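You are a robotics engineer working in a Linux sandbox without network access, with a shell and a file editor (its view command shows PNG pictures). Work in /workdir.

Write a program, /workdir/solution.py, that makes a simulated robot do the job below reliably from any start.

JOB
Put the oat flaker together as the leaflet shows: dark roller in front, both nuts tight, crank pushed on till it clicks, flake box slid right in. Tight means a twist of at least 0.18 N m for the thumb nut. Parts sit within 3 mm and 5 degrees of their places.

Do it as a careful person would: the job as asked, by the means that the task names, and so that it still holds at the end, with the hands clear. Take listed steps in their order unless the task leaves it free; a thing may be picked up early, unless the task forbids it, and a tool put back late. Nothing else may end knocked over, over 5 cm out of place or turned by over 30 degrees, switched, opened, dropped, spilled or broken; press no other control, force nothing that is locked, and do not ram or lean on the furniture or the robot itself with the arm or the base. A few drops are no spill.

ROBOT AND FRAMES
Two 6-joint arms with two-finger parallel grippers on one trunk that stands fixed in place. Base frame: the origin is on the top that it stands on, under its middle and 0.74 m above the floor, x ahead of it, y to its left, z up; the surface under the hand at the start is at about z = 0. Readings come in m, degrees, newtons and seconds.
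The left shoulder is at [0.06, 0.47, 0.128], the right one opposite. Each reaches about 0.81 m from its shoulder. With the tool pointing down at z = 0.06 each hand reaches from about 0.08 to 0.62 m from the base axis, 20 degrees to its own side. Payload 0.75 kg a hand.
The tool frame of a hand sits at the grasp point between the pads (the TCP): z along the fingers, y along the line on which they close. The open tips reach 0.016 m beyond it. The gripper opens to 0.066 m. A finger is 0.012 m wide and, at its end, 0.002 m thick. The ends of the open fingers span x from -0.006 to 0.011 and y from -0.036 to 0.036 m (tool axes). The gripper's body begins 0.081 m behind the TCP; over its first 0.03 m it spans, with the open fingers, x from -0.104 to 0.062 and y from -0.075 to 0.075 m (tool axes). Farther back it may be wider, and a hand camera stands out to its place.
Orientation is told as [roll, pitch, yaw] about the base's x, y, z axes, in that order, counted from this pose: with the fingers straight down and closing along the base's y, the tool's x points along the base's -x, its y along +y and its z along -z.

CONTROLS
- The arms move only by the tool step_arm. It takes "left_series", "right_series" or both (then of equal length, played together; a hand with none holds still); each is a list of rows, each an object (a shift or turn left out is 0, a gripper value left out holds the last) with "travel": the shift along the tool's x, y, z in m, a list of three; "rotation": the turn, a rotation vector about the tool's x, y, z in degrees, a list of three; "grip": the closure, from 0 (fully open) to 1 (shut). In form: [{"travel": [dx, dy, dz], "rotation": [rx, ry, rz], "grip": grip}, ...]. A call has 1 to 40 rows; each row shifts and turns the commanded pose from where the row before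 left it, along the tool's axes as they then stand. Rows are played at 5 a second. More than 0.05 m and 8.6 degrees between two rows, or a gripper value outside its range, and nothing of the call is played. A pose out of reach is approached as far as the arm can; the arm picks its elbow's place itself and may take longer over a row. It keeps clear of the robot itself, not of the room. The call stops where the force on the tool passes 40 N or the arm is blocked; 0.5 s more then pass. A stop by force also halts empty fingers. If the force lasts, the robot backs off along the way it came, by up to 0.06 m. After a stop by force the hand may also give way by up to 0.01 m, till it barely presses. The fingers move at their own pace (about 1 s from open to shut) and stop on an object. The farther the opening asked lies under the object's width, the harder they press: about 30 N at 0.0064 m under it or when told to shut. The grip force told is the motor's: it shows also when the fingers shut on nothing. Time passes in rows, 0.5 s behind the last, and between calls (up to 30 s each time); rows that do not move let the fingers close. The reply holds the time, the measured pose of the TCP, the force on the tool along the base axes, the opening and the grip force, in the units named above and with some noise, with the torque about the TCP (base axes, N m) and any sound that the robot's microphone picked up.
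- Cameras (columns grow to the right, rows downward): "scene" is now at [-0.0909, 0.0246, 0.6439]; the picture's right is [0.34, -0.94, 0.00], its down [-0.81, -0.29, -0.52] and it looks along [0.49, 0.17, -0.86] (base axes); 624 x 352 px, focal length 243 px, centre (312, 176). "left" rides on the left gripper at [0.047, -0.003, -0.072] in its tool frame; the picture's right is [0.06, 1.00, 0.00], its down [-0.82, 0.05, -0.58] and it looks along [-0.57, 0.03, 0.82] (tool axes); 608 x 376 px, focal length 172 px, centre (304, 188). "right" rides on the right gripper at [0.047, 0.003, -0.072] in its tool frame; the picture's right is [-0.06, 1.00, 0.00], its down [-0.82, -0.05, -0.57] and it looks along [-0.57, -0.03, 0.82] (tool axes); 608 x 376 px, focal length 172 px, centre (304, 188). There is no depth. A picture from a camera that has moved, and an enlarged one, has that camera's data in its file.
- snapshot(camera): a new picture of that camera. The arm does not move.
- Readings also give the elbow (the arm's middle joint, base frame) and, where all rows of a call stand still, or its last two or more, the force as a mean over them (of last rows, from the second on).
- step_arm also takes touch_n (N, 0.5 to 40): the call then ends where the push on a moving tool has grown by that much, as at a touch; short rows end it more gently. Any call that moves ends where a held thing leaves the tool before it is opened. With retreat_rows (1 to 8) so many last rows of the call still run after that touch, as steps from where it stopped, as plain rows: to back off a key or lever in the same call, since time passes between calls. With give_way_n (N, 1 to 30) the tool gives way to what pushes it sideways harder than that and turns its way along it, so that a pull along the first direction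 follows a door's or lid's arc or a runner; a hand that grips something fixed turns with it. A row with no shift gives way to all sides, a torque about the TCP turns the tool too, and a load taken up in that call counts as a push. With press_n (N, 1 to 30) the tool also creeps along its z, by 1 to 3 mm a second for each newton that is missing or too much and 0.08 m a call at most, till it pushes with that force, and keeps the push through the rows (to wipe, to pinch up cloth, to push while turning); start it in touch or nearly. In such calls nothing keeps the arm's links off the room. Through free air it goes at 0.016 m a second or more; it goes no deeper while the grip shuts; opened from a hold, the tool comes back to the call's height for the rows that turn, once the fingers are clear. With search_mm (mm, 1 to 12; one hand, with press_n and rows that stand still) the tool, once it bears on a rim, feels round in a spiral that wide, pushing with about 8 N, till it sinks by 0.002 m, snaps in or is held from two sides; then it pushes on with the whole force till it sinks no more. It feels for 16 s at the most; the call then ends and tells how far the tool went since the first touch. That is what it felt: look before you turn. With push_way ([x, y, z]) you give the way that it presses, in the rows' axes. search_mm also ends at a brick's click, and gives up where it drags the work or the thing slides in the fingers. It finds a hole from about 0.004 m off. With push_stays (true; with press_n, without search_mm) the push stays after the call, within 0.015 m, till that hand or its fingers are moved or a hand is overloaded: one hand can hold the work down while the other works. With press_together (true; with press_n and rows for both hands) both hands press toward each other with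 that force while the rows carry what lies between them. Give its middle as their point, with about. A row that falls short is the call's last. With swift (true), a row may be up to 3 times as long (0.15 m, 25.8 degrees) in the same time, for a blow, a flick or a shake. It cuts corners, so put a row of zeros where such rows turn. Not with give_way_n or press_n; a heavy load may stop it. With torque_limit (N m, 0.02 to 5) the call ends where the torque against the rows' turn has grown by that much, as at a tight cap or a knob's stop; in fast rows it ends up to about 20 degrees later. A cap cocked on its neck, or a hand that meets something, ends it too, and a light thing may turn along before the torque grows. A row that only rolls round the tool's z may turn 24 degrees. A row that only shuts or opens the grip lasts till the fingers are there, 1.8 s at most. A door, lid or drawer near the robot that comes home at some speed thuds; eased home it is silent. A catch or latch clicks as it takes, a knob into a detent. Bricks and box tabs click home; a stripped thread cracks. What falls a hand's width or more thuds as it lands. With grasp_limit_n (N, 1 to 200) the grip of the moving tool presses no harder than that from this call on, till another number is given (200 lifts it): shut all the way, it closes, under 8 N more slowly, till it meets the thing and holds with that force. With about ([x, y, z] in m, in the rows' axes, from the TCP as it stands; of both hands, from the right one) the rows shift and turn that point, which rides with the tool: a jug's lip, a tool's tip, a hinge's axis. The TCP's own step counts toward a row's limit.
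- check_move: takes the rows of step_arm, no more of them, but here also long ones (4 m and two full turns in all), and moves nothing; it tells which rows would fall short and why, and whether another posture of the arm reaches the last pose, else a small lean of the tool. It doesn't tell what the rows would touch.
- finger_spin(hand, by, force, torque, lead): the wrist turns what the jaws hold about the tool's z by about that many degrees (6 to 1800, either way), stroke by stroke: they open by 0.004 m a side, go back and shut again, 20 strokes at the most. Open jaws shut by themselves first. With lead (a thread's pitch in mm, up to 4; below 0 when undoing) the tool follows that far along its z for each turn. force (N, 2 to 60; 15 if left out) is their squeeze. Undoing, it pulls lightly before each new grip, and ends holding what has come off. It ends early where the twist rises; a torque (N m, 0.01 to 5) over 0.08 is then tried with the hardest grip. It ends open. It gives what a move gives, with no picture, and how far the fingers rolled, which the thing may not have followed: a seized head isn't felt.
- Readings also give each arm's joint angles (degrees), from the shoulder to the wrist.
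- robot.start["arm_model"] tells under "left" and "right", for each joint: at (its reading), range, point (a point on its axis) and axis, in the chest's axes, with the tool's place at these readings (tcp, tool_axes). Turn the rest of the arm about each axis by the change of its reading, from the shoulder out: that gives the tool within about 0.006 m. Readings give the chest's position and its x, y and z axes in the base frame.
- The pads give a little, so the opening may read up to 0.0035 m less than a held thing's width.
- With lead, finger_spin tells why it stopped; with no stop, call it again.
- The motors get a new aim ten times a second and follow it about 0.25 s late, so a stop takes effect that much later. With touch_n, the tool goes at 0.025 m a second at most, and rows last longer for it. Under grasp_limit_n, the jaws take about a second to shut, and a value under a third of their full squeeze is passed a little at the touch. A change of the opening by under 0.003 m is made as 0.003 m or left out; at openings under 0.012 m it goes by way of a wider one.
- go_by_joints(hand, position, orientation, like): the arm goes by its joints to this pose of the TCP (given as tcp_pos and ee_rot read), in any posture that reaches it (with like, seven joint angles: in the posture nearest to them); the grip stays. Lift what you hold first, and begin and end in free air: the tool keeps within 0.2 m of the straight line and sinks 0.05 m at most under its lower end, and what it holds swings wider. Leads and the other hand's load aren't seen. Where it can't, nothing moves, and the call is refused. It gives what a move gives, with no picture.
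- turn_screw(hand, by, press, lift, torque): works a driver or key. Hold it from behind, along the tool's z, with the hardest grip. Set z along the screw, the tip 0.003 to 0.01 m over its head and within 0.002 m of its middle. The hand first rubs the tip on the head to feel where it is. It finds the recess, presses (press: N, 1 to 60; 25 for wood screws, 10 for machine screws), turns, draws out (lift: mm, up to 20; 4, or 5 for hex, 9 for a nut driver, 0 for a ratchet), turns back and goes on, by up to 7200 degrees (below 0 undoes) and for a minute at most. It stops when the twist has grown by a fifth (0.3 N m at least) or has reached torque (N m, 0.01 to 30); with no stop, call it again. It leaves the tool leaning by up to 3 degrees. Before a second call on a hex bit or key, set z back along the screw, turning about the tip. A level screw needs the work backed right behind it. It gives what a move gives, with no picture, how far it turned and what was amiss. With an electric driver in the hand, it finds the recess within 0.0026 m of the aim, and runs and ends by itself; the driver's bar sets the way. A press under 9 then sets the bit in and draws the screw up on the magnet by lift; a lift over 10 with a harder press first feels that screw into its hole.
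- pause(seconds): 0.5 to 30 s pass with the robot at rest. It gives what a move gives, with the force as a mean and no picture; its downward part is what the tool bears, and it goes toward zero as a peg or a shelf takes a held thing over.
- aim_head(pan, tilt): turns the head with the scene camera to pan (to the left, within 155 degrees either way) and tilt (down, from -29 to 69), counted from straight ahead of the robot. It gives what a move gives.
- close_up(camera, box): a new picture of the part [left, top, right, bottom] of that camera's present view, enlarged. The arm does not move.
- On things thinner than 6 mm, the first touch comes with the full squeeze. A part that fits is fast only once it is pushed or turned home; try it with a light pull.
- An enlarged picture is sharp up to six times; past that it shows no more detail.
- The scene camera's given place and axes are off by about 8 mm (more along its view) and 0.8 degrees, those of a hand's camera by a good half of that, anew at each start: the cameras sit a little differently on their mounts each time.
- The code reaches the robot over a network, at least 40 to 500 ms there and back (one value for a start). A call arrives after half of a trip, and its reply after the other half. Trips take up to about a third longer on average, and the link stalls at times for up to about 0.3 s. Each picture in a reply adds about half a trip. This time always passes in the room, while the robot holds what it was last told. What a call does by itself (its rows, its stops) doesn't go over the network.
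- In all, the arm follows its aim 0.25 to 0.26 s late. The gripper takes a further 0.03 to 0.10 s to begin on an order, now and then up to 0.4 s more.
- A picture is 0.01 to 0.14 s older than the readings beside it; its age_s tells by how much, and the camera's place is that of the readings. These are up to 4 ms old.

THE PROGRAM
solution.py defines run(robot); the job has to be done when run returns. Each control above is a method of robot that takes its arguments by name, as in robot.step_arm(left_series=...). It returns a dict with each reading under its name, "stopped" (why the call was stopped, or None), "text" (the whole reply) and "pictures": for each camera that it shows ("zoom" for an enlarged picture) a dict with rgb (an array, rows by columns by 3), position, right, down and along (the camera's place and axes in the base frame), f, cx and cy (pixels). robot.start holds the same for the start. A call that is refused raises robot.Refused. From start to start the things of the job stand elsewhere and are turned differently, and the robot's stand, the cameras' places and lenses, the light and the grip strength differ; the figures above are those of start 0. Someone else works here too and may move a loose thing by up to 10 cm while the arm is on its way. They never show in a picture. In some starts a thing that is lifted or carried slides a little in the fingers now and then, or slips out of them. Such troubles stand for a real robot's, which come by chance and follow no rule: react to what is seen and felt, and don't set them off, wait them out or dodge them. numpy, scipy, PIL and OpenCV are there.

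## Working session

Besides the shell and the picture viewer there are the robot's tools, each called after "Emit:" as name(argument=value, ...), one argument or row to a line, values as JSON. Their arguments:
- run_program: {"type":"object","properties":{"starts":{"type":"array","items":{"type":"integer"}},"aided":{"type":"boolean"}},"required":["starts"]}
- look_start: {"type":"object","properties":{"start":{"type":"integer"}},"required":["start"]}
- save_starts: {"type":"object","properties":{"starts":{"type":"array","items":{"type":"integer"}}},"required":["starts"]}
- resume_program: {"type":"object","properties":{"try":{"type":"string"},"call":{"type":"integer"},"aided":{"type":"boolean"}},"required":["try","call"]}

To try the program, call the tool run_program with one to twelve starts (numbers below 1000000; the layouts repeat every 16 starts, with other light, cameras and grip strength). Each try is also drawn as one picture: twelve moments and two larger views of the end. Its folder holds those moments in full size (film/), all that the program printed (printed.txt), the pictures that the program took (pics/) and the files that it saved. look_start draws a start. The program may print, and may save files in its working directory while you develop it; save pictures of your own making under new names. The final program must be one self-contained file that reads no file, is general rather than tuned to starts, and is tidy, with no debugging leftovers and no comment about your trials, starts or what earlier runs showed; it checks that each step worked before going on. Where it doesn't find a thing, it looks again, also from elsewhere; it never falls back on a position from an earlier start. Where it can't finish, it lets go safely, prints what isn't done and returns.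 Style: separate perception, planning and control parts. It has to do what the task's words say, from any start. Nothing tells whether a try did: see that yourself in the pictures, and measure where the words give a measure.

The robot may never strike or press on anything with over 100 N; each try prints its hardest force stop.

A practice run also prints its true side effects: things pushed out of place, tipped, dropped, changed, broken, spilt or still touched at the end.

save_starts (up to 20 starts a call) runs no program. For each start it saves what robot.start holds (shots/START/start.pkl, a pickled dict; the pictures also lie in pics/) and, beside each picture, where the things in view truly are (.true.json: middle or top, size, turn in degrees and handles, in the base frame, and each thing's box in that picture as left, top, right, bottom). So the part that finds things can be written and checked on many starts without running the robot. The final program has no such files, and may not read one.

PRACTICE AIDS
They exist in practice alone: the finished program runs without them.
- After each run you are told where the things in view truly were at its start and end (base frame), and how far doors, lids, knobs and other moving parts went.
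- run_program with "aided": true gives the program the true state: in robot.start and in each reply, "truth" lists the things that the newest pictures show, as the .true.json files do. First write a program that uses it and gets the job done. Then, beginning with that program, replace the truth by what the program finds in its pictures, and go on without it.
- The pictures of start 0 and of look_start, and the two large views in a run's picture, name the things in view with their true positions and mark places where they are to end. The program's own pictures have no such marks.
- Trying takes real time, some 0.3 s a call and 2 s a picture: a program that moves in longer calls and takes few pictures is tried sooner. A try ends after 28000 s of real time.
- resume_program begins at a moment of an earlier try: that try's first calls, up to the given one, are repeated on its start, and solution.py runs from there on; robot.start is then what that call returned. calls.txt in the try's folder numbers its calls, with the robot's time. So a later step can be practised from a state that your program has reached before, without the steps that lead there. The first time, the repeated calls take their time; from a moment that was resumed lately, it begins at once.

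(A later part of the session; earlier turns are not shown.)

```bash
cd /workdir && cat src/50_kinematics.py src/55_paths.py src/70_arm.py
```

```text
# ======================================================================================
# Planning: the arm's kinematics
# ======================================================================================

DOWN = np.diag([-1.0, 1.0, -1.0])


def tool_pose(reading, side):
    axes = Rotation.from_euler("xyz", reading[side + "_ee_rot"], degrees=True).as_matrix() @ DOWN
    return pose(reading[side + "_tcp_pos"], axes)


def pointing_down(place, yaw):
    return pose(place, turn(Z * yaw * DEG) @ DOWN)


def together(*postures):
    """Whether the postures are all of one kind, so that no joint has to swing round between them."""
    return all(q is not None for q in postures) and np.ptp(postures, axis=0).max() < 100 * DEG


class Linkage:
    """Waist, shoulder, elbow and a three-axis wrist, as the robot's arm model describes them."""

    def __init__(self, start, side):
        model = start["arm_model"][side]
        points = np.array(model["point"])
        self.shoulder = points[1] + np.round(start["chest position"], 3)
        self.sense = np.sign(model["axis"][0][2])
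        self.upper, self.fore = norm(points[3] - points[1]), norm(points[5] - points[3])
        self.hand = norm(np.array(model["tcp"]) - points[5])
        out = turn(Z * self.sense * model["at"][0] * DEG) @ X
        self.crook = np.arctan2((points[3] - points[1]) @ out, points[3, 2] - points[1, 2]) - model["at"][1] * DEG
        self.limits = np.delete(model["range"], 2, axis=0) * DEG

    def frames(self, q):
        """The frames after each joint, then the tool's."""
        axes = (Z * self.sense, Y, Y, Z * self.sense, Y, Z * self.sense)
        upper = self.upper * np.array([np.sin(self.crook), 0, np.cos(self.crook)])
        links = (self.shoulder, 0 * Z, upper, self.fore * Z, 0 * Z, 0 * Z)
        frames, T = [], np.eye(4)
        for link, rotation in zip(links, turn(np.array(axes) * np.asarray(q)[:, None])):
            T = T @ pose(link, rotation)
            frames.append(T)
        return frames + [T @ pose(self.hand * Z)]

    def forward(self, q):
        return self.frames(q)[-1]

    def jacobian(self, q):
        frames = self.frames(q)
        axes = [T[:3, :3] @ axis for T, axis in zip(frames, (Z * self.sense, Y, Y, Z * self.sense, Y, Z * self.sense))]
        return np.array([np.r_[np.cross(a, frames[-1][:3, 3] - T[:3, 3]), a] for a, T in zip(axes, frames)]).T

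    def inverse(self, T):
        """Joint angles with the elbow up, or None out of reach."""
        wrist = T[:3, 3] - self.hand * T[:3, 2] - self.shoulder
        bend = (wrist @ wrist - self.upper ** 2 - self.fore ** 2) / (2 * self.upper * self.fore)
        if abs(bend) > 1:
            return None
        bend, waist = np.arccos(bend), np.arctan2(wrist[1], wrist[0])
        lean = np.arctan2(np.hypot(*wrist[:2]), wrist[2]) - np.arctan2(
            self.fore * np.sin(bend), self.upper + self.fore * np.cos(bend))
        rest = (turn(Z * waist) @ turn(Y * (lean + bend))).T @ T[:3, :3]
        roll, spin_ = np.arctan2(rest[1, 2], rest[0, 2]), np.arctan2(rest[2, 1], -rest[2, 0])
        return np.array([waist * self.sense, lean - self.crook, bend + self.crook, roll * self.sense,
                         np.arccos(np.clip(rest[2, 2], -1, 1)), spin_ * self.sense])

    def slack(self, q):
        """By how many degrees the posture keeps off the joints' ends, a straight elbow, a straight wrist, and a wrist
        that is drawn in over the waist."""
        ends = np.minimum(q - self.limits[:, 0], self.limits[:, 1] - q)
        out = self.upper * np.sin(q[1] + self.crook) + self.fore * np.sin(q[1] + q[2])
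        return min(ends.min(), (q[2] - self.crook - 20 * DEG) / 3, q[4] - 20 * DEG, (out - 0.09) / 0.2) / DEG


class Gauge:
    """Where a hand truly is at given joint angles, as learnt from its camera by a Kalman filter.

    The state holds offsets of the joints, of the tool and of the arm's foot, and a remainder that only holds near
    the present posture."""

    LOCAL = spread(1.0, 0.25)

    def __init__(self, linkage):
        self.linkage = linkage
        sizes = np.r_[np.full(6, 2 * DEG), spread(1, 0.4), np.array([10, 10, 4]) * MM, DEG, self.LOCAL]
        self.covariance = np.diag(sizes ** 2)
        self._set(np.zeros(len(sizes)))

    def _set(self, state):
        self.state = state
        self.offsets, tool, foot, self.local = np.split(state, [6, 12, 16])
        self.tool_offset, self.foot = nudge(np.eye(4), tool), pose(foot[:3], turn(Z * foot[3]))

    def tool(self, q):
        return nudge(self.foot @ self.linkage.forward(q + self.offsets) @ self.tool_offset, self.local)

    def joints(self, T):
        q = self.linkage.inverse(inv(self.foot) @ nudge(T, -self.local) @ inv(self.tool_offset))
        return None if q is None else q - self.offsets

    def _rate(self, q):
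        T = self.tool(q)
        foot = carry(np.zeros(3), T[:3, 3])[:, [0, 1, 2, 5]]
        return np.c_[self.linkage.jacobian(q + self.offsets), turned(T), foot, np.eye(6)]

    def doubt(self, q, point):
        """The covariance of the hand's pose, as a twist about the point."""
        rate = carry(self.tool(q)[:3, 3], point) @ self._rate(q)
        return rate @ self.covariance @ rate.T

    def learn(self, q, point, twist, covariance):
        """Take in that the hand was seen to be off by the twist about the point."""
        rate = carry(self.tool(q)[:3, 3], point) @ self._rate(q)
        noise = covariance + np.diag(spread(0.15, 0.04) ** 2)
        gain = self.covariance @ rate.T @ np.linalg.inv(rate @ self.covariance @ rate.T + noise)
        self.covariance = (np.eye(len(gain)) - gain @ rate) @ self.covariance
        self._set(self.state + gain @ twist)

    def forget(self, travel):
        """The remainder fades as the joints move by travel."""
        kept = 0.985 * np.exp(-norm(travel) / (60 * DEG))
        scale = np.r_[np.ones(16), np.full(6, kept)]
        self.covariance = self.covariance * np.outer(scale, scale)
        self.covariance[16:, 16:] += np.diag(self.LOCAL ** 2) * (1 - kept ** 2)
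        self._set(self.state * scale)


# ======================================================================================
# Planning: room for the hand, and ways through the air
# ======================================================================================

FAR = 0.05


def separation(first, first_pose, second, second_pose):
    """The distance between two shapes, up to FAR; below 0 where they overlap."""
    relative = inv(first_pose) @ second_pose
    least = FAR
    for solid, other, T in ((first, second, relative), (second, first, inv(relative))):
        points = apply(T, other.skin)
        near = np.all((points > solid.corners.min(0) - least) & (points < solid.corners.max(0) + least), axis=1)
        if near.any():
            least = min(least, solid.distance(points[near]).min())
    return least


def room(movers, obstacles):
    """The least distance between any of the movers and any of the obstacles; both are (shape, pose) pairs."""
    least = FAR
    for (first, a), (second, b) in itertools.product(movers, obstacles):
        if norm(apply(a, first.middle) - apply(b, second.middle)) < first.radius + second.radius + least:
            least = min(least, separation(first, a, second, b))
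    return least


def lowest(movers):
    return min(apply(T, shape.corners)[:, 2].min() for shape, T in movers)


def hand_at(tool, opening):
    return make_hand(2 * round(opening / 2)), tool


def arm_room(gauge, q, obstacles):
    """The least distance from the forearm and the wrist to the obstacles and the table."""
    frames = gauge.linkage.frames(q + gauge.offsets)
    points = apply(gauge.foot, np.linspace(frames[2][:3, 3], frames[4][:3, 3], 9))
    distances = [shape.distance(apply(inv(T), points)).min() for shape, T in obstacles]
    return min(distances + [points[:, 2].min()]) - 0.042


def between(linkage, postures, shift_step, turn_step):
    """Postures along straight lines in joint space, no farther apart than the steps; the first is left out."""
    dense = []
    for start, end in zip(postures, postures[1:]):
        tools = [linkage.forward(start + part * (end - start)) for part in np.linspace(0, 1, 5)]
        moves = [gap(a, b) for a, b in zip(tools, tools[1:])]
        count = 4 * max(max(norm(move[:3]) / shift_step, norm(move[3:]) / turn_step) for move in moves)
        dense += list(np.linspace(start, end, int(count) + 2)[1:])
    return dense


class Router:
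    """Finds a way for one arm, with the given opening and load, past the obstacles."""

    MARGIN = 0.018

    def __init__(self, gauge, opening, load, obstacles):
        self.gauge, self.opening, self.load, self.obstacles = gauge, opening, load, obstacles

    def movers(self, q):
        tool = self.gauge.tool(q)
        return [hand_at(tool, self.opening)] + [(shape, tool @ hold) for shape, hold in self.load]

    def rooms(self, q):
        """How far the hand with its load keeps off each obstacle and the table, and the arm off them all."""
        movers = self.movers(q)
        each = [room(movers, [obstacle]) for obstacle in self.obstacles]
        return np.array(each + [lowest(movers), arm_room(self.gauge, q, self.obstacles)])

    def room(self, q):
        return self.rooms(q).min()

    def raised(self, q, height):
        """The posture lifted till the hand and its load are above height."""
        rise = height - lowest(self.movers(q))
        if rise <= 0:
            return q
        tool, linkage = self.gauge.tool(q), self.gauge.linkage
        out = (tool[:3, 3] - linkage.shoulder) * [1, 1, 0]
        straight, outwards = (self.gauge.joints(pose(rise * way) @ tool) for way in (Z, Z + 0.4 * unit(out)))
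        leaning = [q - np.eye(6)[1] * part * rise / norm(out) for part in (1, 0.6, 0.3)]
        usable = (lifted for lifted in (straight, leaning[0], outwards, *leaning[1:])
                  if together(q, lifted) and linkage.slack(lifted) > min(0, linkage.slack(q) - 0.1))
        return next(usable, q)

    def candidates(self, start, goal):
        yield [start, goal]
        ends = [(self.raised(start, height), self.raised(goal, height)) for height in (0.08, 0.13, 0.2, 0.24, 0.29)]
        for a, b in ends:
            yield [start, a, b, goal]
        chance = np.random.default_rng(0)
        for _ in range(150):
            a, b = (ends[chance.integers(len(ends))][end] for end in (0, 1))
            top = ends[chance.integers(2, len(ends))]
            parts = chance.uniform(0, 1, (1, 6)) if chance.integers(2) else np.array([[0.0], [1.0]])
            vias = top[0] + parts * (top[1] - top[0]) + chance.normal(0, [7, 7, 9, 0, 0, 0], (len(parts), 6)) * DEG
            if all(self.gauge.linkage.slack(via) > 0 and self.room(via) > self.MARGIN for via in vias):
                yield [start, a, *vias, b, goal]

    def way(self, start, goal):
        """Postures from start to goal, and how tight the way is, from 0 to 1.

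        Close to either end it is enough not to come nearer to each thing than there."""
        ends = [(self.gauge.tool(q)[:3, 3], self.rooms(q) - 3 * MM) for q in (start, goal)]
        best, best_lack = None, np.inf
        for tried, postures in enumerate(self.candidates(start, goal)):
            lack = 0
            for q in between(self.gauge.linkage, postures, 0.016, 8 * DEG):
                place = self.gauge.tool(q)[:3, 3]
                wanted = np.min([had + 0.08 * norm(place - end) for end, had in ends], axis=0, initial=self.MARGIN)
                lack = max(lack, *(wanted - self.rooms(q)) / np.maximum(wanted - 5 * MM, 8 * MM))
                if lack >= best_lack:
                    break
            if lack < best_lack:
                best, best_lack = postures, lack
            if best_lack <= 0.007 * max(0, tried - 6):
                break
        if best_lack > 1:
            raise Trouble("there is no free way for the arm")
        return best, best_lack


# ======================================================================================
# Control: one arm with its gripper and camera
# ======================================================================================

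PLAY = np.array([0.12, 1.1, 0.3, 0.2, 0.2, 0.22]) * DEG
RUN_UP = np.array([0.5, -1.0, -1.2, -1.3, 1.2, 1.2]) * DEG
STIFFNESS = np.array([105, 250, 250, 40, 100, 19])
EASING = (0.75, 0.5, 0.3, 0.15, 0.05)


class Arm:
    """Moves by joint angles. Friction lets each joint trail its aim by up to PLAY, so the aim leads by that much."""

    def __init__(self, robot, side):
        self.robot, self.side = robot, side
        self.linkage = Linkage(robot.start, side)
        self.gauge = Gauge(self.linkage)
        picture = robot.start["pictures"][side]
        self.nominal = inv(tool_pose(robot.start, side)) @ Picture(picture).camera
        self.mount, _ = find_mount(picture, self.nominal, robot.start[side + "_width"] / MM)
        self.tint, self.calibrated = Picture(picture).tint, False
        self.held, self.hold, self.taken = None, None, None
        outward = np.sign(self.linkage.shoulder[1])
        self.parking = self.linkage.inverse(pointing_down([0.27, 0.42 * outward, 0.29], -70 * outward))
        self.q, self.clicked, self.asked, self.way_out = None, False, FULL_OPENING, Z
        self._read(robot.start)
        self.aim = self.q.copy()

    def _read(self, reply):
        side = self.side
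        self._stands_at(tool_pose(reply, side), np.delete(reply[side + "_joint angles"], 2) * DEG)
        self.opening = reply[side + "_width"] / MM
        self.wrench = np.r_[reply[side + "_contact_force"], reply[side + "_wrist_torque"]]
        self.text = reply["text"]
        self.clicked |= any(line.startswith("heard") and ("snap" in line or "click" in line) for line in self.text.split("\n"))

    def _stands_at(self, T, otherwise):
        q = self.linkage.inverse(T)
        q = q if together(q, otherwise) else otherwise
        if self.q is not None:
            self.gauge.forget(q - self.q)
        self.q = q

    def tool(self):
        return self.gauge.tool(self.q)

    def load(self):
        """The held thing as a list of (shape, pose in the tool's frame)."""
        return [(self.held.shape, self.hold)] if self.held else []

    def posture(self, T):
        q = self.gauge.joints(T)
        if q is None or self.linkage.slack(q) < -4:
            raise Trouble(f"the {self.side} hand does not reach that far")
        return q

    def near(self, T):
        """The posture for a pose close to the present one."""
        q = self.posture(T)
        if not together(q, self.q):
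            raise Trouble(f"the {self.side} wrist is at the end of its turn")
        return q

    def picture(self, box=None):
        """A picture from the hand's camera, or of a part of its view, with the camera's pose as the gauge has it."""
        if box is None:
            data = self.robot.snapshot(camera=self.side)["pictures"][self.side]
        else:
            data = self.robot.close_up(camera=self.side, box=box)["pictures"]["zoom"]
        picture = Picture(data, tint=None if box is None and self.held is None else self.tint)
        self._stands_at(picture.camera @ inv(self.nominal), self.q)
        picture.camera, self.tint = self.tool() @ self.mount, picture.tint
        return picture

    def send(self, aims, openings=(), **options):
        """Take the aim through the postures and the fingers through the openings, one row each.

        Gives the reason for a stop, or None."""
        rows, last, width = [], self.linkage.forward(self.aim), self.opening
        for q, opening in itertools.zip_longest(aims, openings):
            T = self.linkage.forward(q)
            step, last = inv(last) @ T, T
            rows.append({"travel": step[:3, 3].round(7).tolist(), "rotation": (rotvec(step) / DEG).round(5).tolist()})
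            if opening is not None:
                rows[-1]["grip"], self.asked = float(np.clip(1 - opening / FULL_OPENING, 0, 1)), opening
        for first in range(0, len(rows), 40):
            reply = self.robot.step_arm(**{self.side + "_series": rows[first:first + 40]}, **options)
            self._read(reply)
            stop = reply["stopped"] or ("out of reach" if "out of reach" in self.text else None)
            if stop:
                say("   STOP", stop)  # dev
                self.aim = self.q.copy()
                self._check_load(width, "left the tool" in stop)
                return stop
        self.aim = np.array(aims[-1])
        self._check_load(width)
        return None

    def _check_load(self, width, told=False):
        if self.held and (told or self.opening < min(width - 4, 0.6 * width)):
            thing, self.held = self.held, None
            thing.lose(self.tool()[:3, 3])
            raise Mishap(f"the {thing.name} slipped out of the fingers")

    def follow(self, postures, step=0.035, opening=None, free=True, **options):
        """Go through the postures to the last. In free air, where the joints end tells how far the aim is ahead."""
        start = self.q
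        path = between(self.linkage, [start] + list(postures), step, 7.5 * DEG * min(1, step / 0.02))
        lead, way, aims = self.aim - start, np.zeros(6), []
        for last, q in zip([start] + path, path):
            moves = np.abs(q - last) > 1e-4
            way = np.where(moves, np.sign(q - last), way)
            lead = np.where(moves, way * PLAY, lead)
            aims.append(q + lead)
        stop = self.send(between(self.linkage, [self.aim] + aims, 0.048, 8.3 * DEG) + aims[-1:], [opening], **options)
        if free and not stop:
            trust = np.clip(0.6 + norm(path[-1] - start) / (60 * DEG), 0, 1)
            self.aim = self.aim + trust * np.abs(way) * (self.q + way * PLAY - self.aim)
        say("   move", self.side, "dq", np.round((path[-1] - start) / DEG, 2), "err", np.round((self.q - path[-1]) / DEG, 2), "F", self.wrench[:3], level=2)  # dev
        return stop

    def line(self, start, end):
        """Postures that take the tool straight from one pose to the other."""
        twist = gap(start, end)
        count = int(norm(twist[:3]) / 0.02) + 1
        return [self.near(nudge(start, twist * (i + 1) / count)) for i in range(count)]

    def straight(self, T, step=0.02, **options):
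        return self.follow(self.line(self.tool(), T), step, **options)

    def glide(self, start, end, **options):
        """Go to the pose start and ease from there into end.

        Joints stick and then jump on short moves, so each is given a run-up that it is done with halfway."""
        first, last = self.near(start), self.near(end)
        way = np.where(np.abs(first - last) > 0.1 * DEG, np.sign(first - last), np.sign(RUN_UP))
        extra = way * np.maximum(np.abs(RUN_UP) - np.abs(first - last), 0)
        path = [self.near(nudge(end, gap(end, start) * part)) + extra * max(0, 2 * part - 1) for part in EASING]
        return self.follow([first + extra] + path + [last], 0.012, **options)

    def withdraw(self, mm, way=None):
        """Draw back along the way, or else off a grasp, by up to mm: as far as the arm reaches."""
        for part in (1, 0.75, 0.5, 0.25):
            goal = backed(self.tool(), part * mm) if way is None else pose(way * part * mm * MM) @ self.tool()
            q = self.gauge.joints(goal)
            if together(q, self.q) and self.linkage.slack(q) > min(-2, self.linkage.slack(self.q)):
                self.straight(goal)
                break

    def error(self, T, point):
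        """The twist about the point from the tool's pose to T."""
        local = pose(apply(inv(T), point))
        return gap(self.tool() @ local, T @ local)

    def grip(self, opening, **options):
        """Set the fingers to the opening; 0 shuts them on whatever is between them."""
        self.send([self.aim], [opening], **options)

    def rest_at(self, T):
        """Aim right at the pose that the tool has come to, lest the joints creep on after their lead."""
        self.send([self.near(T)])

    def press(self, way, force):
        """Creep along the way till the push reaches the force. A touch then tells the aim where the arm stands."""
        series, along = self.side + "_series", self.tool()[:3, :3].T @ way
        self._read(self.robot.step_arm(**{series: [{}] * 20}, press_n=force, push_way=along.tolist(), give_way_n=2))
        say("   pressed", self.wrench)  # dev
        self._read(self.robot.step_arm(**{series: [{"travel": (2 * MM * along).tolist()}] * 6}, touch_n=1))
        say("   touched", self.wrench)  # dev
        self.aim = self.q.copy()

    def pushing(self, q, point, force):
        """The aim at which the arm, held up in the posture q, pushes on the point with the force."""
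        rate = carry(self.gauge.tool(q)[:3, 3], point) @ self.linkage.jacobian(q)
        give = rate[:3].T @ force / STIFFNESS
        return q + give + np.clip(2 * give, -PLAY, PLAY)

    def rolled(self, q, degrees):
        """The posture with the last joint turned on about the tool's z."""
        return q + np.eye(6)[5] * self.linkage.sense * degrees * DEG

    def twist(self):
        """The torque with which the last joint turns the tool on about its z."""
        return -self.wrench[3:] @ self.tool()[:3, 2]

    def release(self, opening):
        self.held, self.way_out = None, Z
        self.grip(opening)
```

```bash
cd /workdir && cat src/60_grasps.py
```

```text
# ======================================================================================
# Planning: which hand takes a part, and how
# ======================================================================================

RELAY_COST = 4


def leaning_grasps(contact, closing, width, depth, leans, cost=0.0, approach=-Z, final=True):
    """Grasps round the contact point, which lies depth beyond the TCP, that lean about the closing axis."""
    grasps = []
    for axis, lean in itertools.product((closing, -closing), leans):
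        axes = np.c_[np.cross(axis, approach), axis, approach]
        tool = pose(np.array(contact) * MM, axes) @ spin(Y, lean) @ shift(-PAD_X, 0, -depth)
        grasps.append(Grasp(tool, width, cost + abs(lean) / 15, final))
    return grasps


def tilts_about(height):
    return [(0.8 * abs(angle), shift(z=height) @ spin(X, angle) @ shift(z=-height)) for angle in (10, -10, 18, -18)]


class Grasp:
    """The tool's pose in the part's frame, and the part's width between the fingers.

    A grasp that is not final only serves to move the part on the table."""

    def __init__(self, tool, width, cost, final=True):
        self.tool, self.width, self.cost, self.final = tool, width, cost, final
        self.wide = min(width + 22, FULL_OPENING)
        self.loose = min(width + 8, FULL_OPENING)


class Fitting:
    """How a part goes in. Seats are poses in the body's frame; twins are turns that leave the part as it looks.

    The part comes from the direction way, is lined up over runway mm, first meets the body entry mm off its seat,
    where it has play mm to either side, and is let go at release mm. Tilts are turns that the closing fingers may
    give it, where it lies too far off for a square grasp. Brinks are poses on an edge, from which a part that has
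    fallen over drops onto a better face."""

    brinks = ()

    def __init__(self, grasps, twins, seats, entry, release, play, way=Z, tilts=()):
        self.grasps, self.twins, self.seats, self.tilts = grasps, twins, seats, list(tilts)
        self.entry, self.release, self.play, self.way, self.runway = entry, release, play, way, 22

    def off(self, body, seat, mm):
        """The part's pose in the room, mm short of the seat."""
        return body @ pose(self.way * mm * MM) @ seat

    def tools(self, body, seat, grasp):
        """The poses that the tool goes through at the seat."""
        return [self.off(body, seat, mm) @ grasp.tool for mm in (self.release, self.entry, self.entry + self.runway + 2)]


class NutFitting(Fitting):
    """A nut is set on its stud and then turned by the last joint alone, in strokes to either side."""

    def __init__(self, x):
        turns = [(0, spin(Z, angle)) for angle in range(0, 360, 15)]
        leans = range(-36, 37, 4)
        grasps = leaning_grasps((0, 0, 9), Y, 24.5, 10.5, leans)[:len(leans)]
        for grasp in grasps:
            grasp.cost = 4 * grasp.cost + 10 * max(0, grasp.cost - 1.6)
        for height, depth, leans in ((9, 12, (-50, -44, 44, 50)), (7.8, 13, (-140, -134, 134, 140))):
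            grasps += leaning_grasps((0, 0, height), Y, 24.5, depth, leans, cost=4, final=False)[:len(leans)]
        seats = [(0, shift(x, 0, NUT_SEAT) @ T) for _, T in turns]
        super().__init__(grasps, turns, seats, STUD_TOP - NUT_SEAT, 6, 0.7)

    @staticmethod
    def stroke(grasp):
        """Degrees to either side; a leaning tool tilts the pads on the nut as it turns."""
        return float(np.clip(6.5 / max(norm(grasp.tool[:2, 2]), 0.01), 14, 23))

    def tools(self, body, seat, grasp):
        lowest_tool = self.off(body, seat, 0) @ grasp.tool
        return super().tools(body, seat, grasp) + [lowest_tool @ spin(Z, side * self.stroke(grasp)) for side in (1, -1)]


class BoxFitting(Fitting):
    """The box is started into its channel by depth mm. Where the robot's mast is in the way, its tail is swung to one
    side (+1 or -1) at first. Until it is set down, it is held over the mast's foot. The hand then takes hold farther
    back and moves it on, twice."""

    LIFT, STROKE = 24, 29
    brinks = [lying(BOX, spin(X, angle)) for angle in (36, -36, 118)]

    def __init__(self, grasps, depth, side):
        super().__init__(grasps, [(0, np.eye(4))], [(0, BOX_SEAT)], CHANNEL + 5 * abs(side), CHANNEL - depth, 1.2, -X,
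                         tilts_about(34))
        self.side, self.runway = side, 14

    def lying(self, body, seat, mm):
        depth = CHANNEL - mm
        yaw = self.side * np.interp(depth, (-25, 0, 20, 60), (18, 11, 6, 0))
        pivot = shift(-max(depth, 0) / 2)
        return super().off(body, seat, mm) @ pivot @ spin(Z, yaw) @ inv(pivot)

    def off(self, body, seat, mm):
        return pose(self.LIFT * MM * Z) @ self.lying(body, seat, mm)

    def places(self, body, seat):
        way = np.linspace(self.release, self.entry + self.runway, 5)
        return [self.lying(body, seat, self.release)] + [self.off(body, seat, mm) for mm in way]

    def strokes(self, body, seat, grasp):
        """The tool's poses at the start and at the end of each stroke."""
        return [[self.lying(body, seat, self.release - self.STROKE * done) @ shift(-self.STROKE * count) @ grasp.tool
                 for done in (count - 1, count)] for count in (1, 2)]

    def tools(self, body, seat, grasp):
        return [T @ grasp.tool for T in self.places(body, seat)] + sum(self.strokes(body, seat, grasp), [])


def box_fittings():
    """Ways to start the box, each with its cost."""
    grasps = [grasp for x in (-78, -84)
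              for grasp in leaning_grasps((x, 0, 30), Y, 58, 10, range(-32, 33, 4), (-78 - x) / 10)]
    for x, (y, z, closing, width, approach) in itertools.product((-80, -48, -112), (
            (0, 30, Y, 58, -Z), (0, 13, Y, 58, Z), (20, 21.7, Z, 43.5, -Y), (-20, 21.7, Z, 43.5, Y))):
        grasps += leaning_grasps((x, y, z), closing, width, 10, range(-45, 46, 15), 4 + abs(x + 80) / 8, approach, False)
    return [((50 - depth) / 10 + abs(side), BoxFitting(grasps, depth, side))
            for depth in (50, 40, 30, 22) for side in (0, 1, -1)]


@functools.lru_cache(maxsize=None)
def box_touches():
    """Ways in which the fingers can bear on the box's front, one on each side of the knob."""
    grasps, tips = [], make_fingertips(36).points
    for aside, down, roll in itertools.product((0, -12, 12), range(30, 91, 5), (0, 180)):
        tool = shift(z=16) @ spin(Z, aside) @ spin(Y, 90 + down) @ spin(Z, roll) @ shift(-PAD_X, 0, -FINGER_TIP)
        points = apply(tool, tips) / MM
        ahead = points[points[:, 2] < 43.5, 0].max()
        grasps.append(Grasp(shift(-150 - ahead) @ tool, 28, abs(aside) / 5 + abs(down - 50) / 25))
    return grasps


class Pushing(Fitting):
    """The fingers come up to a part that lies at the pose start in the body's frame, and follow it to its seat."""

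    def __init__(self, grasps, start, seat):
        super().__init__(grasps, [], [(0, seat)], (seat - start)[0, 3] / MM, 0, 0, -X)
        self.start = start

    def off(self, body, seat, mm):
        part = np.clip(mm / max(self.entry, 1), 0, 1)
        return body @ pose(self.way * (mm - part * self.entry) * MM) @ nudge(seat, gap(seat, self.start) * part)

    def tools(self, body, seat, grasp):
        tools = [self.off(body, seat, mm) @ grasp.tool for mm in np.linspace(-3, self.entry + 10, 4)]
        return tools + [self.approach(tools[-1])]

    @staticmethod
    def approach(tool):
        return pose(0.02 * Z) @ tool @ shift(z=-15)


def roller_fitting(x, release, ends):
    rolls = [(abs(angle) / 10, spin(Z, end) @ spin(Y, angle)) for angle in (0, -15, 15, -30, 30) for end in ends]
    grasps = leaning_grasps((0, 0, 0), X, 36, 8, range(-20, 21, 5))
    return Fitting(grasps, rolls, [(cost, shift(x, 0, AXLE_Z) @ roll) for cost, roll in rolls[:3 * len(ends)]],
                   WALL_TOP - AXLE_Z + 18, release, 1.2)


def keeper_fitting(walls):
    halves = [(0, np.eye(4)), (0, spin(Z, 180))]
    grasps = leaning_grasps((0, 0, 43), Y, 16, 10, range(-40, 41, 10))
    grasps += leaning_grasps((0, 0, 42), X, 60, 11, (0, -10, 10, -20, 20, -30, 30, -45, 45, -60, 60), cost=3)
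    for x in (-20, 20):
        grasps += leaning_grasps((x, 0, 44), Y, 16, 12, range(-60, 61, 15), cost=3, final=False)
    grasps += leaning_grasps((0, 0, 15), X, 47, 11, (-135, -120, -105, -90, 90, 105, 120, 135), final=False)
    seats = [(0, shift(0, y, WALL_TOP - 37) @ half) for y in walls for _, half in halves]
    return Fitting(grasps, halves, seats, 37, 0, 1.2, tilts=tilts_about(43))


def hopper_fitting():
    halves = [(0, np.eye(4)), (0, spin(Z, 180))]
    return Fitting(leaning_grasps((0, 0, 42), Y, 56, 9, range(-30, 31, 10)), halves,
                   [(0, shift(z=BLOCK_TOP) @ half) for _, half in halves], STUD_TOP - BLOCK_TOP, 0, 0.8,
                   tilts=tilts_about(46))


def crank_hanging(mm):
    """The crank's pose in the body's frame where it hangs on its shaft, mm short of its seat and drooping with that."""
    return shift(-SLOT_X, -CRANK_SEAT - mm, AXLE_Z - 1.5) @ spin(X, 8 + 0.9 * mm) @ spin(Y, 90)


def crank_fitting():
    """The crank is taken by its hub as it lies or hangs. The hand's camera sees the hub's tilt best from behind it."""
    grasps = []
    for side, closing, y in ((Z, X, -6.5), (-Z, X, -6.5), (X, Z, -10)):
        for grasp in leaning_grasps((0, y, 0), closing, 19.6, 10, range(-35, 36, 5), approach=side):
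            grasp.cost += 8 * (grasp.tool[1, 0] > 0)
            grasps.append(grasp)
    for side in (Z, -Z):
        grasps += leaning_grasps((62, -44, 0), X, 20.2, 10, range(-30, 31, 15), cost=4, approach=side, final=False)
    seats = [(abs(roll) / 10, shift(-SLOT_X, -CRANK_SEAT, AXLE_Z) @ spin(Y, quarter + roll))
             for quarter in (0, 180, 90) for roll in (0, -20, 20)]
    return Fitting(grasps, [(0, np.eye(4))], seats, SHAFT_END - CRANK_SEAT, 0, 0.7, -Y)


def crank_pushing():
    """Shut fingertips on the back of the crank's hub."""
    grasps = leaning_grasps(HUB_BACK / MM, X, 0, FINGER_TIP, range(-40, 41, 10), approach=Y)
    for grasp in grasps:
        grasp.tool = grasp.tool @ shift(x=-4.5 * np.sign(grasp.tool[1, 0]))
        grasp.cost = abs(grasp.tool[2, 2] + 0.45) * 5 + (grasp.tool[2, 0] < 0)
    seats = [(abs(roll) / 10, shift(-SLOT_X, -CRANK_SEAT, AXLE_Z) @ spin(Y, roll)) for roll in (0, -20, 20)]
    return Fitting(grasps, [(0, np.eye(4))], seats, SHAFT_END - CRANK_SEAT, -3, 0.7, -Y)


def probing(way, count):
    """Offsets across the direction way at which to try a part: none at first, then on a widening spiral."""
    across = np.linalg.svd(way[None])[2][1:]
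    return [0.6 * MM * np.sqrt(i) * np.array([np.cos(2.4 * i), np.sin(2.4 * i)]) @ across for i in range(count)]


def from_above(tool, steepness=0.4):
    """Whether the tool points downwards, with its fingers side by side."""
    return tool[2, 2] < -steepness and abs(tool[2, 1]) < 0.55


def backed(tool, mm):
    """The tool drawn back from a grasp: as nearly upwards as the fingers allow."""
    closing = tool[:3, 1]
    return pose(unit(Z - closing * closing[2]) * mm * MM) @ tool


class Plan:
    """Take the part with this arm and grasp, as its twin and with the tilt; bring it to the seat or else to a spot,
    where it either stays or tips over."""

    def __init__(self, cost, arm, grasp, turns=(None, None), seat=None, spot=None, tips=False):
        self.cost, self.arm, self.grasp, self.seat, self.spot, self.tips = cost, arm, grasp, seat, spot, tips
        self.twin, self.tilt = turns


class Planner:
    """Weighs the ways of bringing one part to its seat."""

    def __init__(self, arms, thing, fitting, body, obstacles):
        self.arms, self.thing, self.fitting, self.body, self.obstacles = arms, thing, fitting, body, obstacles

    def strain(self, arm, tools):
        """A cost for working near the limits of the arm."""
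        postures = [arm.gauge.joints(tool) for tool in tools]
        if not together(*postures):
            return np.inf
        slack = min(arm.linkage.slack(q) for q in postures)
        return np.inf if slack < 0.5 else max(0, 6 - slack) / 2

    def crowding(self, arm, tools, opening):
        """A cost for working close to other things, or to where the robot, by its own readings, lets no hand go."""
        hands, postures = [hand_at(tool, opening) for tool in tools], [arm.gauge.joints(tool) for tool in tools]
        least = min(room(hands, self.obstacles), *(arm_room(arm.gauge, q, self.obstacles) for q in postures),
                    min(apply(tool, HOUSING)[:, 2].min() for tool in tools),
                    room([hand_at(arm.linkage.forward(q), opening) for q in postures], [(KEEP_OUT, np.eye(4))]) + 3 * MM)
        if least < -2 * MM or lowest(hands) < -MM:
            return np.inf
        return max(0, 12 - least / MM) / 3 + 2 * max(0, 3 - least / MM)

    def misgiving(self, arm, tool):
        """A cost for doing again what has failed with this part."""
        unlike = [norm(gap(tool, other) / spread(40, 15)) for failed, other in self.thing.failures if failed is arm]
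        return 5 * np.exp(-np.square(unlike)).sum()

    def cheapest(self, arm, options, opening):
        """(cost, key) of the best of the options, which are (cost, key, the tool's poses)."""
        options = sorted(((cost + self.strain(arm, tools) + self.misgiving(arm, tools[0]), index, key, tools)
                          for index, (cost, key, tools) in enumerate(options)), key=lambda option: option[:2])
        best = (np.inf, None)
        for cost, _, key, tools in options:
            if cost >= best[0]:
                break
            best = min(best, (cost + self.crowding(arm, tools, opening), key), key=lambda option: option[0])
        return best

    def taking(self, arm, grasp, T, tilts=()):
        """(cost, (twin, tilt)) for taking the part from the pose T, or for putting it there."""
        options = []
        for (cost, twin), (more, tilt) in itertools.product(self.fitting.twins, [(0, np.eye(4)), *tilts]):
            tool = T @ twin @ tilt @ grasp.tool
            if from_above(tool):
                options.append((cost + more, (twin, tilt), [tool, backed(tool, 25), backed(tool, 55)]))
        cost, turns = self.cheapest(arm, options, grasp.wide)
        return cost, turns or (None, None)

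    def seating(self, arm, grasp):
        """(cost, seat) for putting the part in."""
        options = [(cost, seat, self.fitting.tools(self.body, seat, grasp)) for cost, seat in self.fitting.seats
                   if grasp.final and from_above(seat @ grasp.tool, 0)]
        return self.cheapest(arm, options, grasp.loose)

    def best_seating(self, bound=np.inf):
        """The best plan, if any costs less than bound, for a hand that need not take the part from anywhere."""
        best = Plan(bound, None, None)
        for grasp, arm in itertools.product(sorted(self.fitting.grasps, key=lambda grasp: grasp.cost), self.arms):
            if grasp.cost < best.cost:
                cost, seat = self.seating(arm, grasp)
                best = min(best, Plan(grasp.cost + cost, arm, grasp, seat=seat), key=lambda plan: plan.cost)
        return best if best.arm else None

    def at_seat(self):
        """The plan for working on a part that is already at its seat."""
        plan = self.best_seating()
        if plan is None:
            raise Trouble(f"no hand can get at the {self.thing.name}")
        return plan

    def plan(self):
        takings, seatings, plans = [], [], []
        grasps = [grasp for grasp in self.fitting.grasps
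                  if room([hand_at(grasp.tool, grasp.wide)], [(self.thing.shape, np.eye(4))]) > MM]
        for arm, grasp in itertools.product(self.arms, grasps):
            yielding = grasp.tool[1, 1] ** 2 > 0.9 and grasp.tool[2, 2] < 0
            take, turns = self.taking(arm, grasp, self.thing.pose, self.fitting.tilts * bool(yielding))
            put, seat = self.seating(arm, grasp)
            takings.append(Plan(grasp.cost / 4 + take, arm, grasp, turns))
            seatings.append(Plan(grasp.cost + put, arm, grasp, turns, seat))
            plans.append(Plan(grasp.cost + take + put, arm, grasp, turns, seat))
        takings, seatings, plans = ([plan for plan in sorted(group, key=lambda plan: plan.cost) if plan.cost < np.inf]
                                    for group in (takings, seatings, plans))
        if not takings or not seatings:
            raise Trouble(f"no hand can {'put in' if takings else 'take'} the {self.thing.name}")
        upright = self.thing.rests[0]
        if not plans or plans[0].cost > seatings[0].cost + RELAY_COST + 2:
            plans = sorted(plans[:1] + self.relays(takings, seatings, upright), key=lambda plan: plan.cost)
        righting = [Plan(grasp.cost, takings[0].arm, grasp) for grasp in sorted(grasps, key=lambda grasp: grasp.cost)
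                    if self.suits(grasp, upright)]
        for rest in self.thing.falls:
            plans = plans or self.relays(takings, righting, rest)
        for brink in self.fitting.brinks:
            plans = plans or self.tippings(takings, brink)
        if not plans:
            raise Trouble(f"there is no room to pass the {self.thing.name} on")
        return plans[0]

    def suits(self, grasp, rest):
        return any(from_above(rest @ twin @ grasp.tool) for _, twin in self.fitting.twins)

    def spots(self, arms, rest, period, margin=0.02):
        """Poses for the part on free parts of the table, those first that the arms reach best."""
        places = np.array([(x, y, 0) for x in np.arange(0.08, 0.55, 0.025) for y in np.arange(-0.4, 0.41, 0.025)])
        far = np.max([np.abs(np.linalg.norm(places - arm.linkage.shoulder, axis=1) - 0.38) for arm in arms], axis=0)
        centred = lying(self.thing.shape, rest @ pose(-self.thing.shape.middle))
        for place in places[np.argsort(far)]:
            for yaw in np.arange(0, period, 30):
                T = pose(place) @ spin(Z, yaw) @ centred
                if room([(self.thing.shape, T)], self.obstacles) > margin:
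                    yield T

    def relays(self, takings, onwards, rest):
        """Plans that set the part down in the way rest, where one of the plans onwards can take it well."""
        takings, onwards = ([plan for plan in plans if self.suits(plan.grasp, rest)][:16] for plans in (takings, onwards))
        if not takings or not onwards:
            return []
        found, best, period = [], np.inf, self.thing.period if rest is self.thing.rests[0] else 360
        for tried, T in enumerate(self.spots([takings[0].arm, onwards[0].arm], rest, period)):
            onward = np.inf
            for plan in onwards:
                if plan.cost < min(onward, best - takings[0].cost - RELAY_COST):
                    onward = min(onward, plan.cost + self.taking(plan.arm, plan.grasp, T)[0])
            for plan in takings:
                if onward + plan.cost + RELAY_COST < best:
                    cost, (twin, _) = self.taking(plan.arm, plan.grasp, T)
                    cost += onward + plan.cost + RELAY_COST
                    if cost < best:
                        best, found = cost, [Plan(cost, plan.arm, plan.grasp, (plan.twin, plan.tilt), spot=T @ twin)]
            if best < onwards[0].cost + takings[0].cost + RELAY_COST + 0.5 + tried / 15 or tried > 400:
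                break
        return found

    def tippings(self, takings, brink):
        """Plans that let the part go in the pose brink, in the open."""
        takings = [plan for plan in takings if (brink @ plan.grasp.tool)[2, 2] < -0.3][:12]
        found, best = [], np.inf
        for tried, T in enumerate(self.spots([takings[0].arm], brink, 360, 0.045) if takings else ()):
            for plan in takings:
                tools = [backed(T @ plan.grasp.tool, mm) for mm in (0, 30, 55)]
                cost = plan.cost + self.cheapest(plan.arm, [(0, None, tools)], plan.grasp.wide)[0]
                if cost < best:
                    best, found = cost, [Plan(cost, plan.arm, plan.grasp, (plan.twin, plan.tilt), spot=T, tips=True)]
            if best < takings[0].cost + 0.5 + tried / 15 or tried > 400:
                break
        return found

    def refuge(self, arm):
        """Where the arm can set down the part that it holds: if it can, on the table where the part came from."""
        thing, grasp = self.thing, inv(arm.hold)
        origins = [] if thing.aloft() else [thing.pose]
        others = [self.spots([arm], rest, 360) for rest in thing.rests + thing.falls if from_above(rest @ grasp)]
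        for T in itertools.chain(origins, *others):
            tools = [T @ grasp, backed(T @ grasp, 55)]
            if self.strain(arm, tools) < np.inf and self.crowding(arm, tools, arm.opening + 10) < 12:
                return T
        raise Trouble(f"there is no room to set the {thing.name} down")


def choose_box_fitting(arms, thing, body, obstacles):
    """The way to start the box that leaves it and the hand the most room."""
    best, least = None, np.inf
    for cost, fitting in box_fittings():
        places = [(BOX, T) for T in fitting.places(body, fitting.seats[0][1])]
        clear = room(places, [obstacle for obstacle in obstacles if obstacle[0] is not BODY]) / MM
        cost += max(0, 18 - clear) / 3 + 2 * max(0, 5 - clear)
        plan = Planner(arms, thing, fitting, body, obstacles).best_seating(least - cost)
        if plan:
            best, least = fitting, cost + plan.cost
    if best is None:
        raise Trouble("there is no room to start the box")
    return best


def choose_box_push(arms, thing, body, obstacles):
    """(fitting, plan) for pushing the box home, or only part of the way if no one posture of the hand does well."""
    start, best, least = inv(body) @ thing.pose, None, np.inf
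    rest = gap(start, BOX_SEAT)
    parts = [(cost, mm * MM / rest[0]) for cost, mm in ((3, 45), (3.5, 30), (4.5, 20), (6, 13), (9, 7)) if mm * MM < rest[0]]
    for cost, part in [(0, 1)] + parts:
        fitting = Pushing(box_touches(), start, nudge(start, rest * part))
        plan = Planner(arms, thing, fitting, body, obstacles).best_seating(least - cost)
        if plan:
            best, least = (fitting, plan), cost + plan.cost
    if best is None:
        raise Trouble("no hand can push the box")
    return best
```

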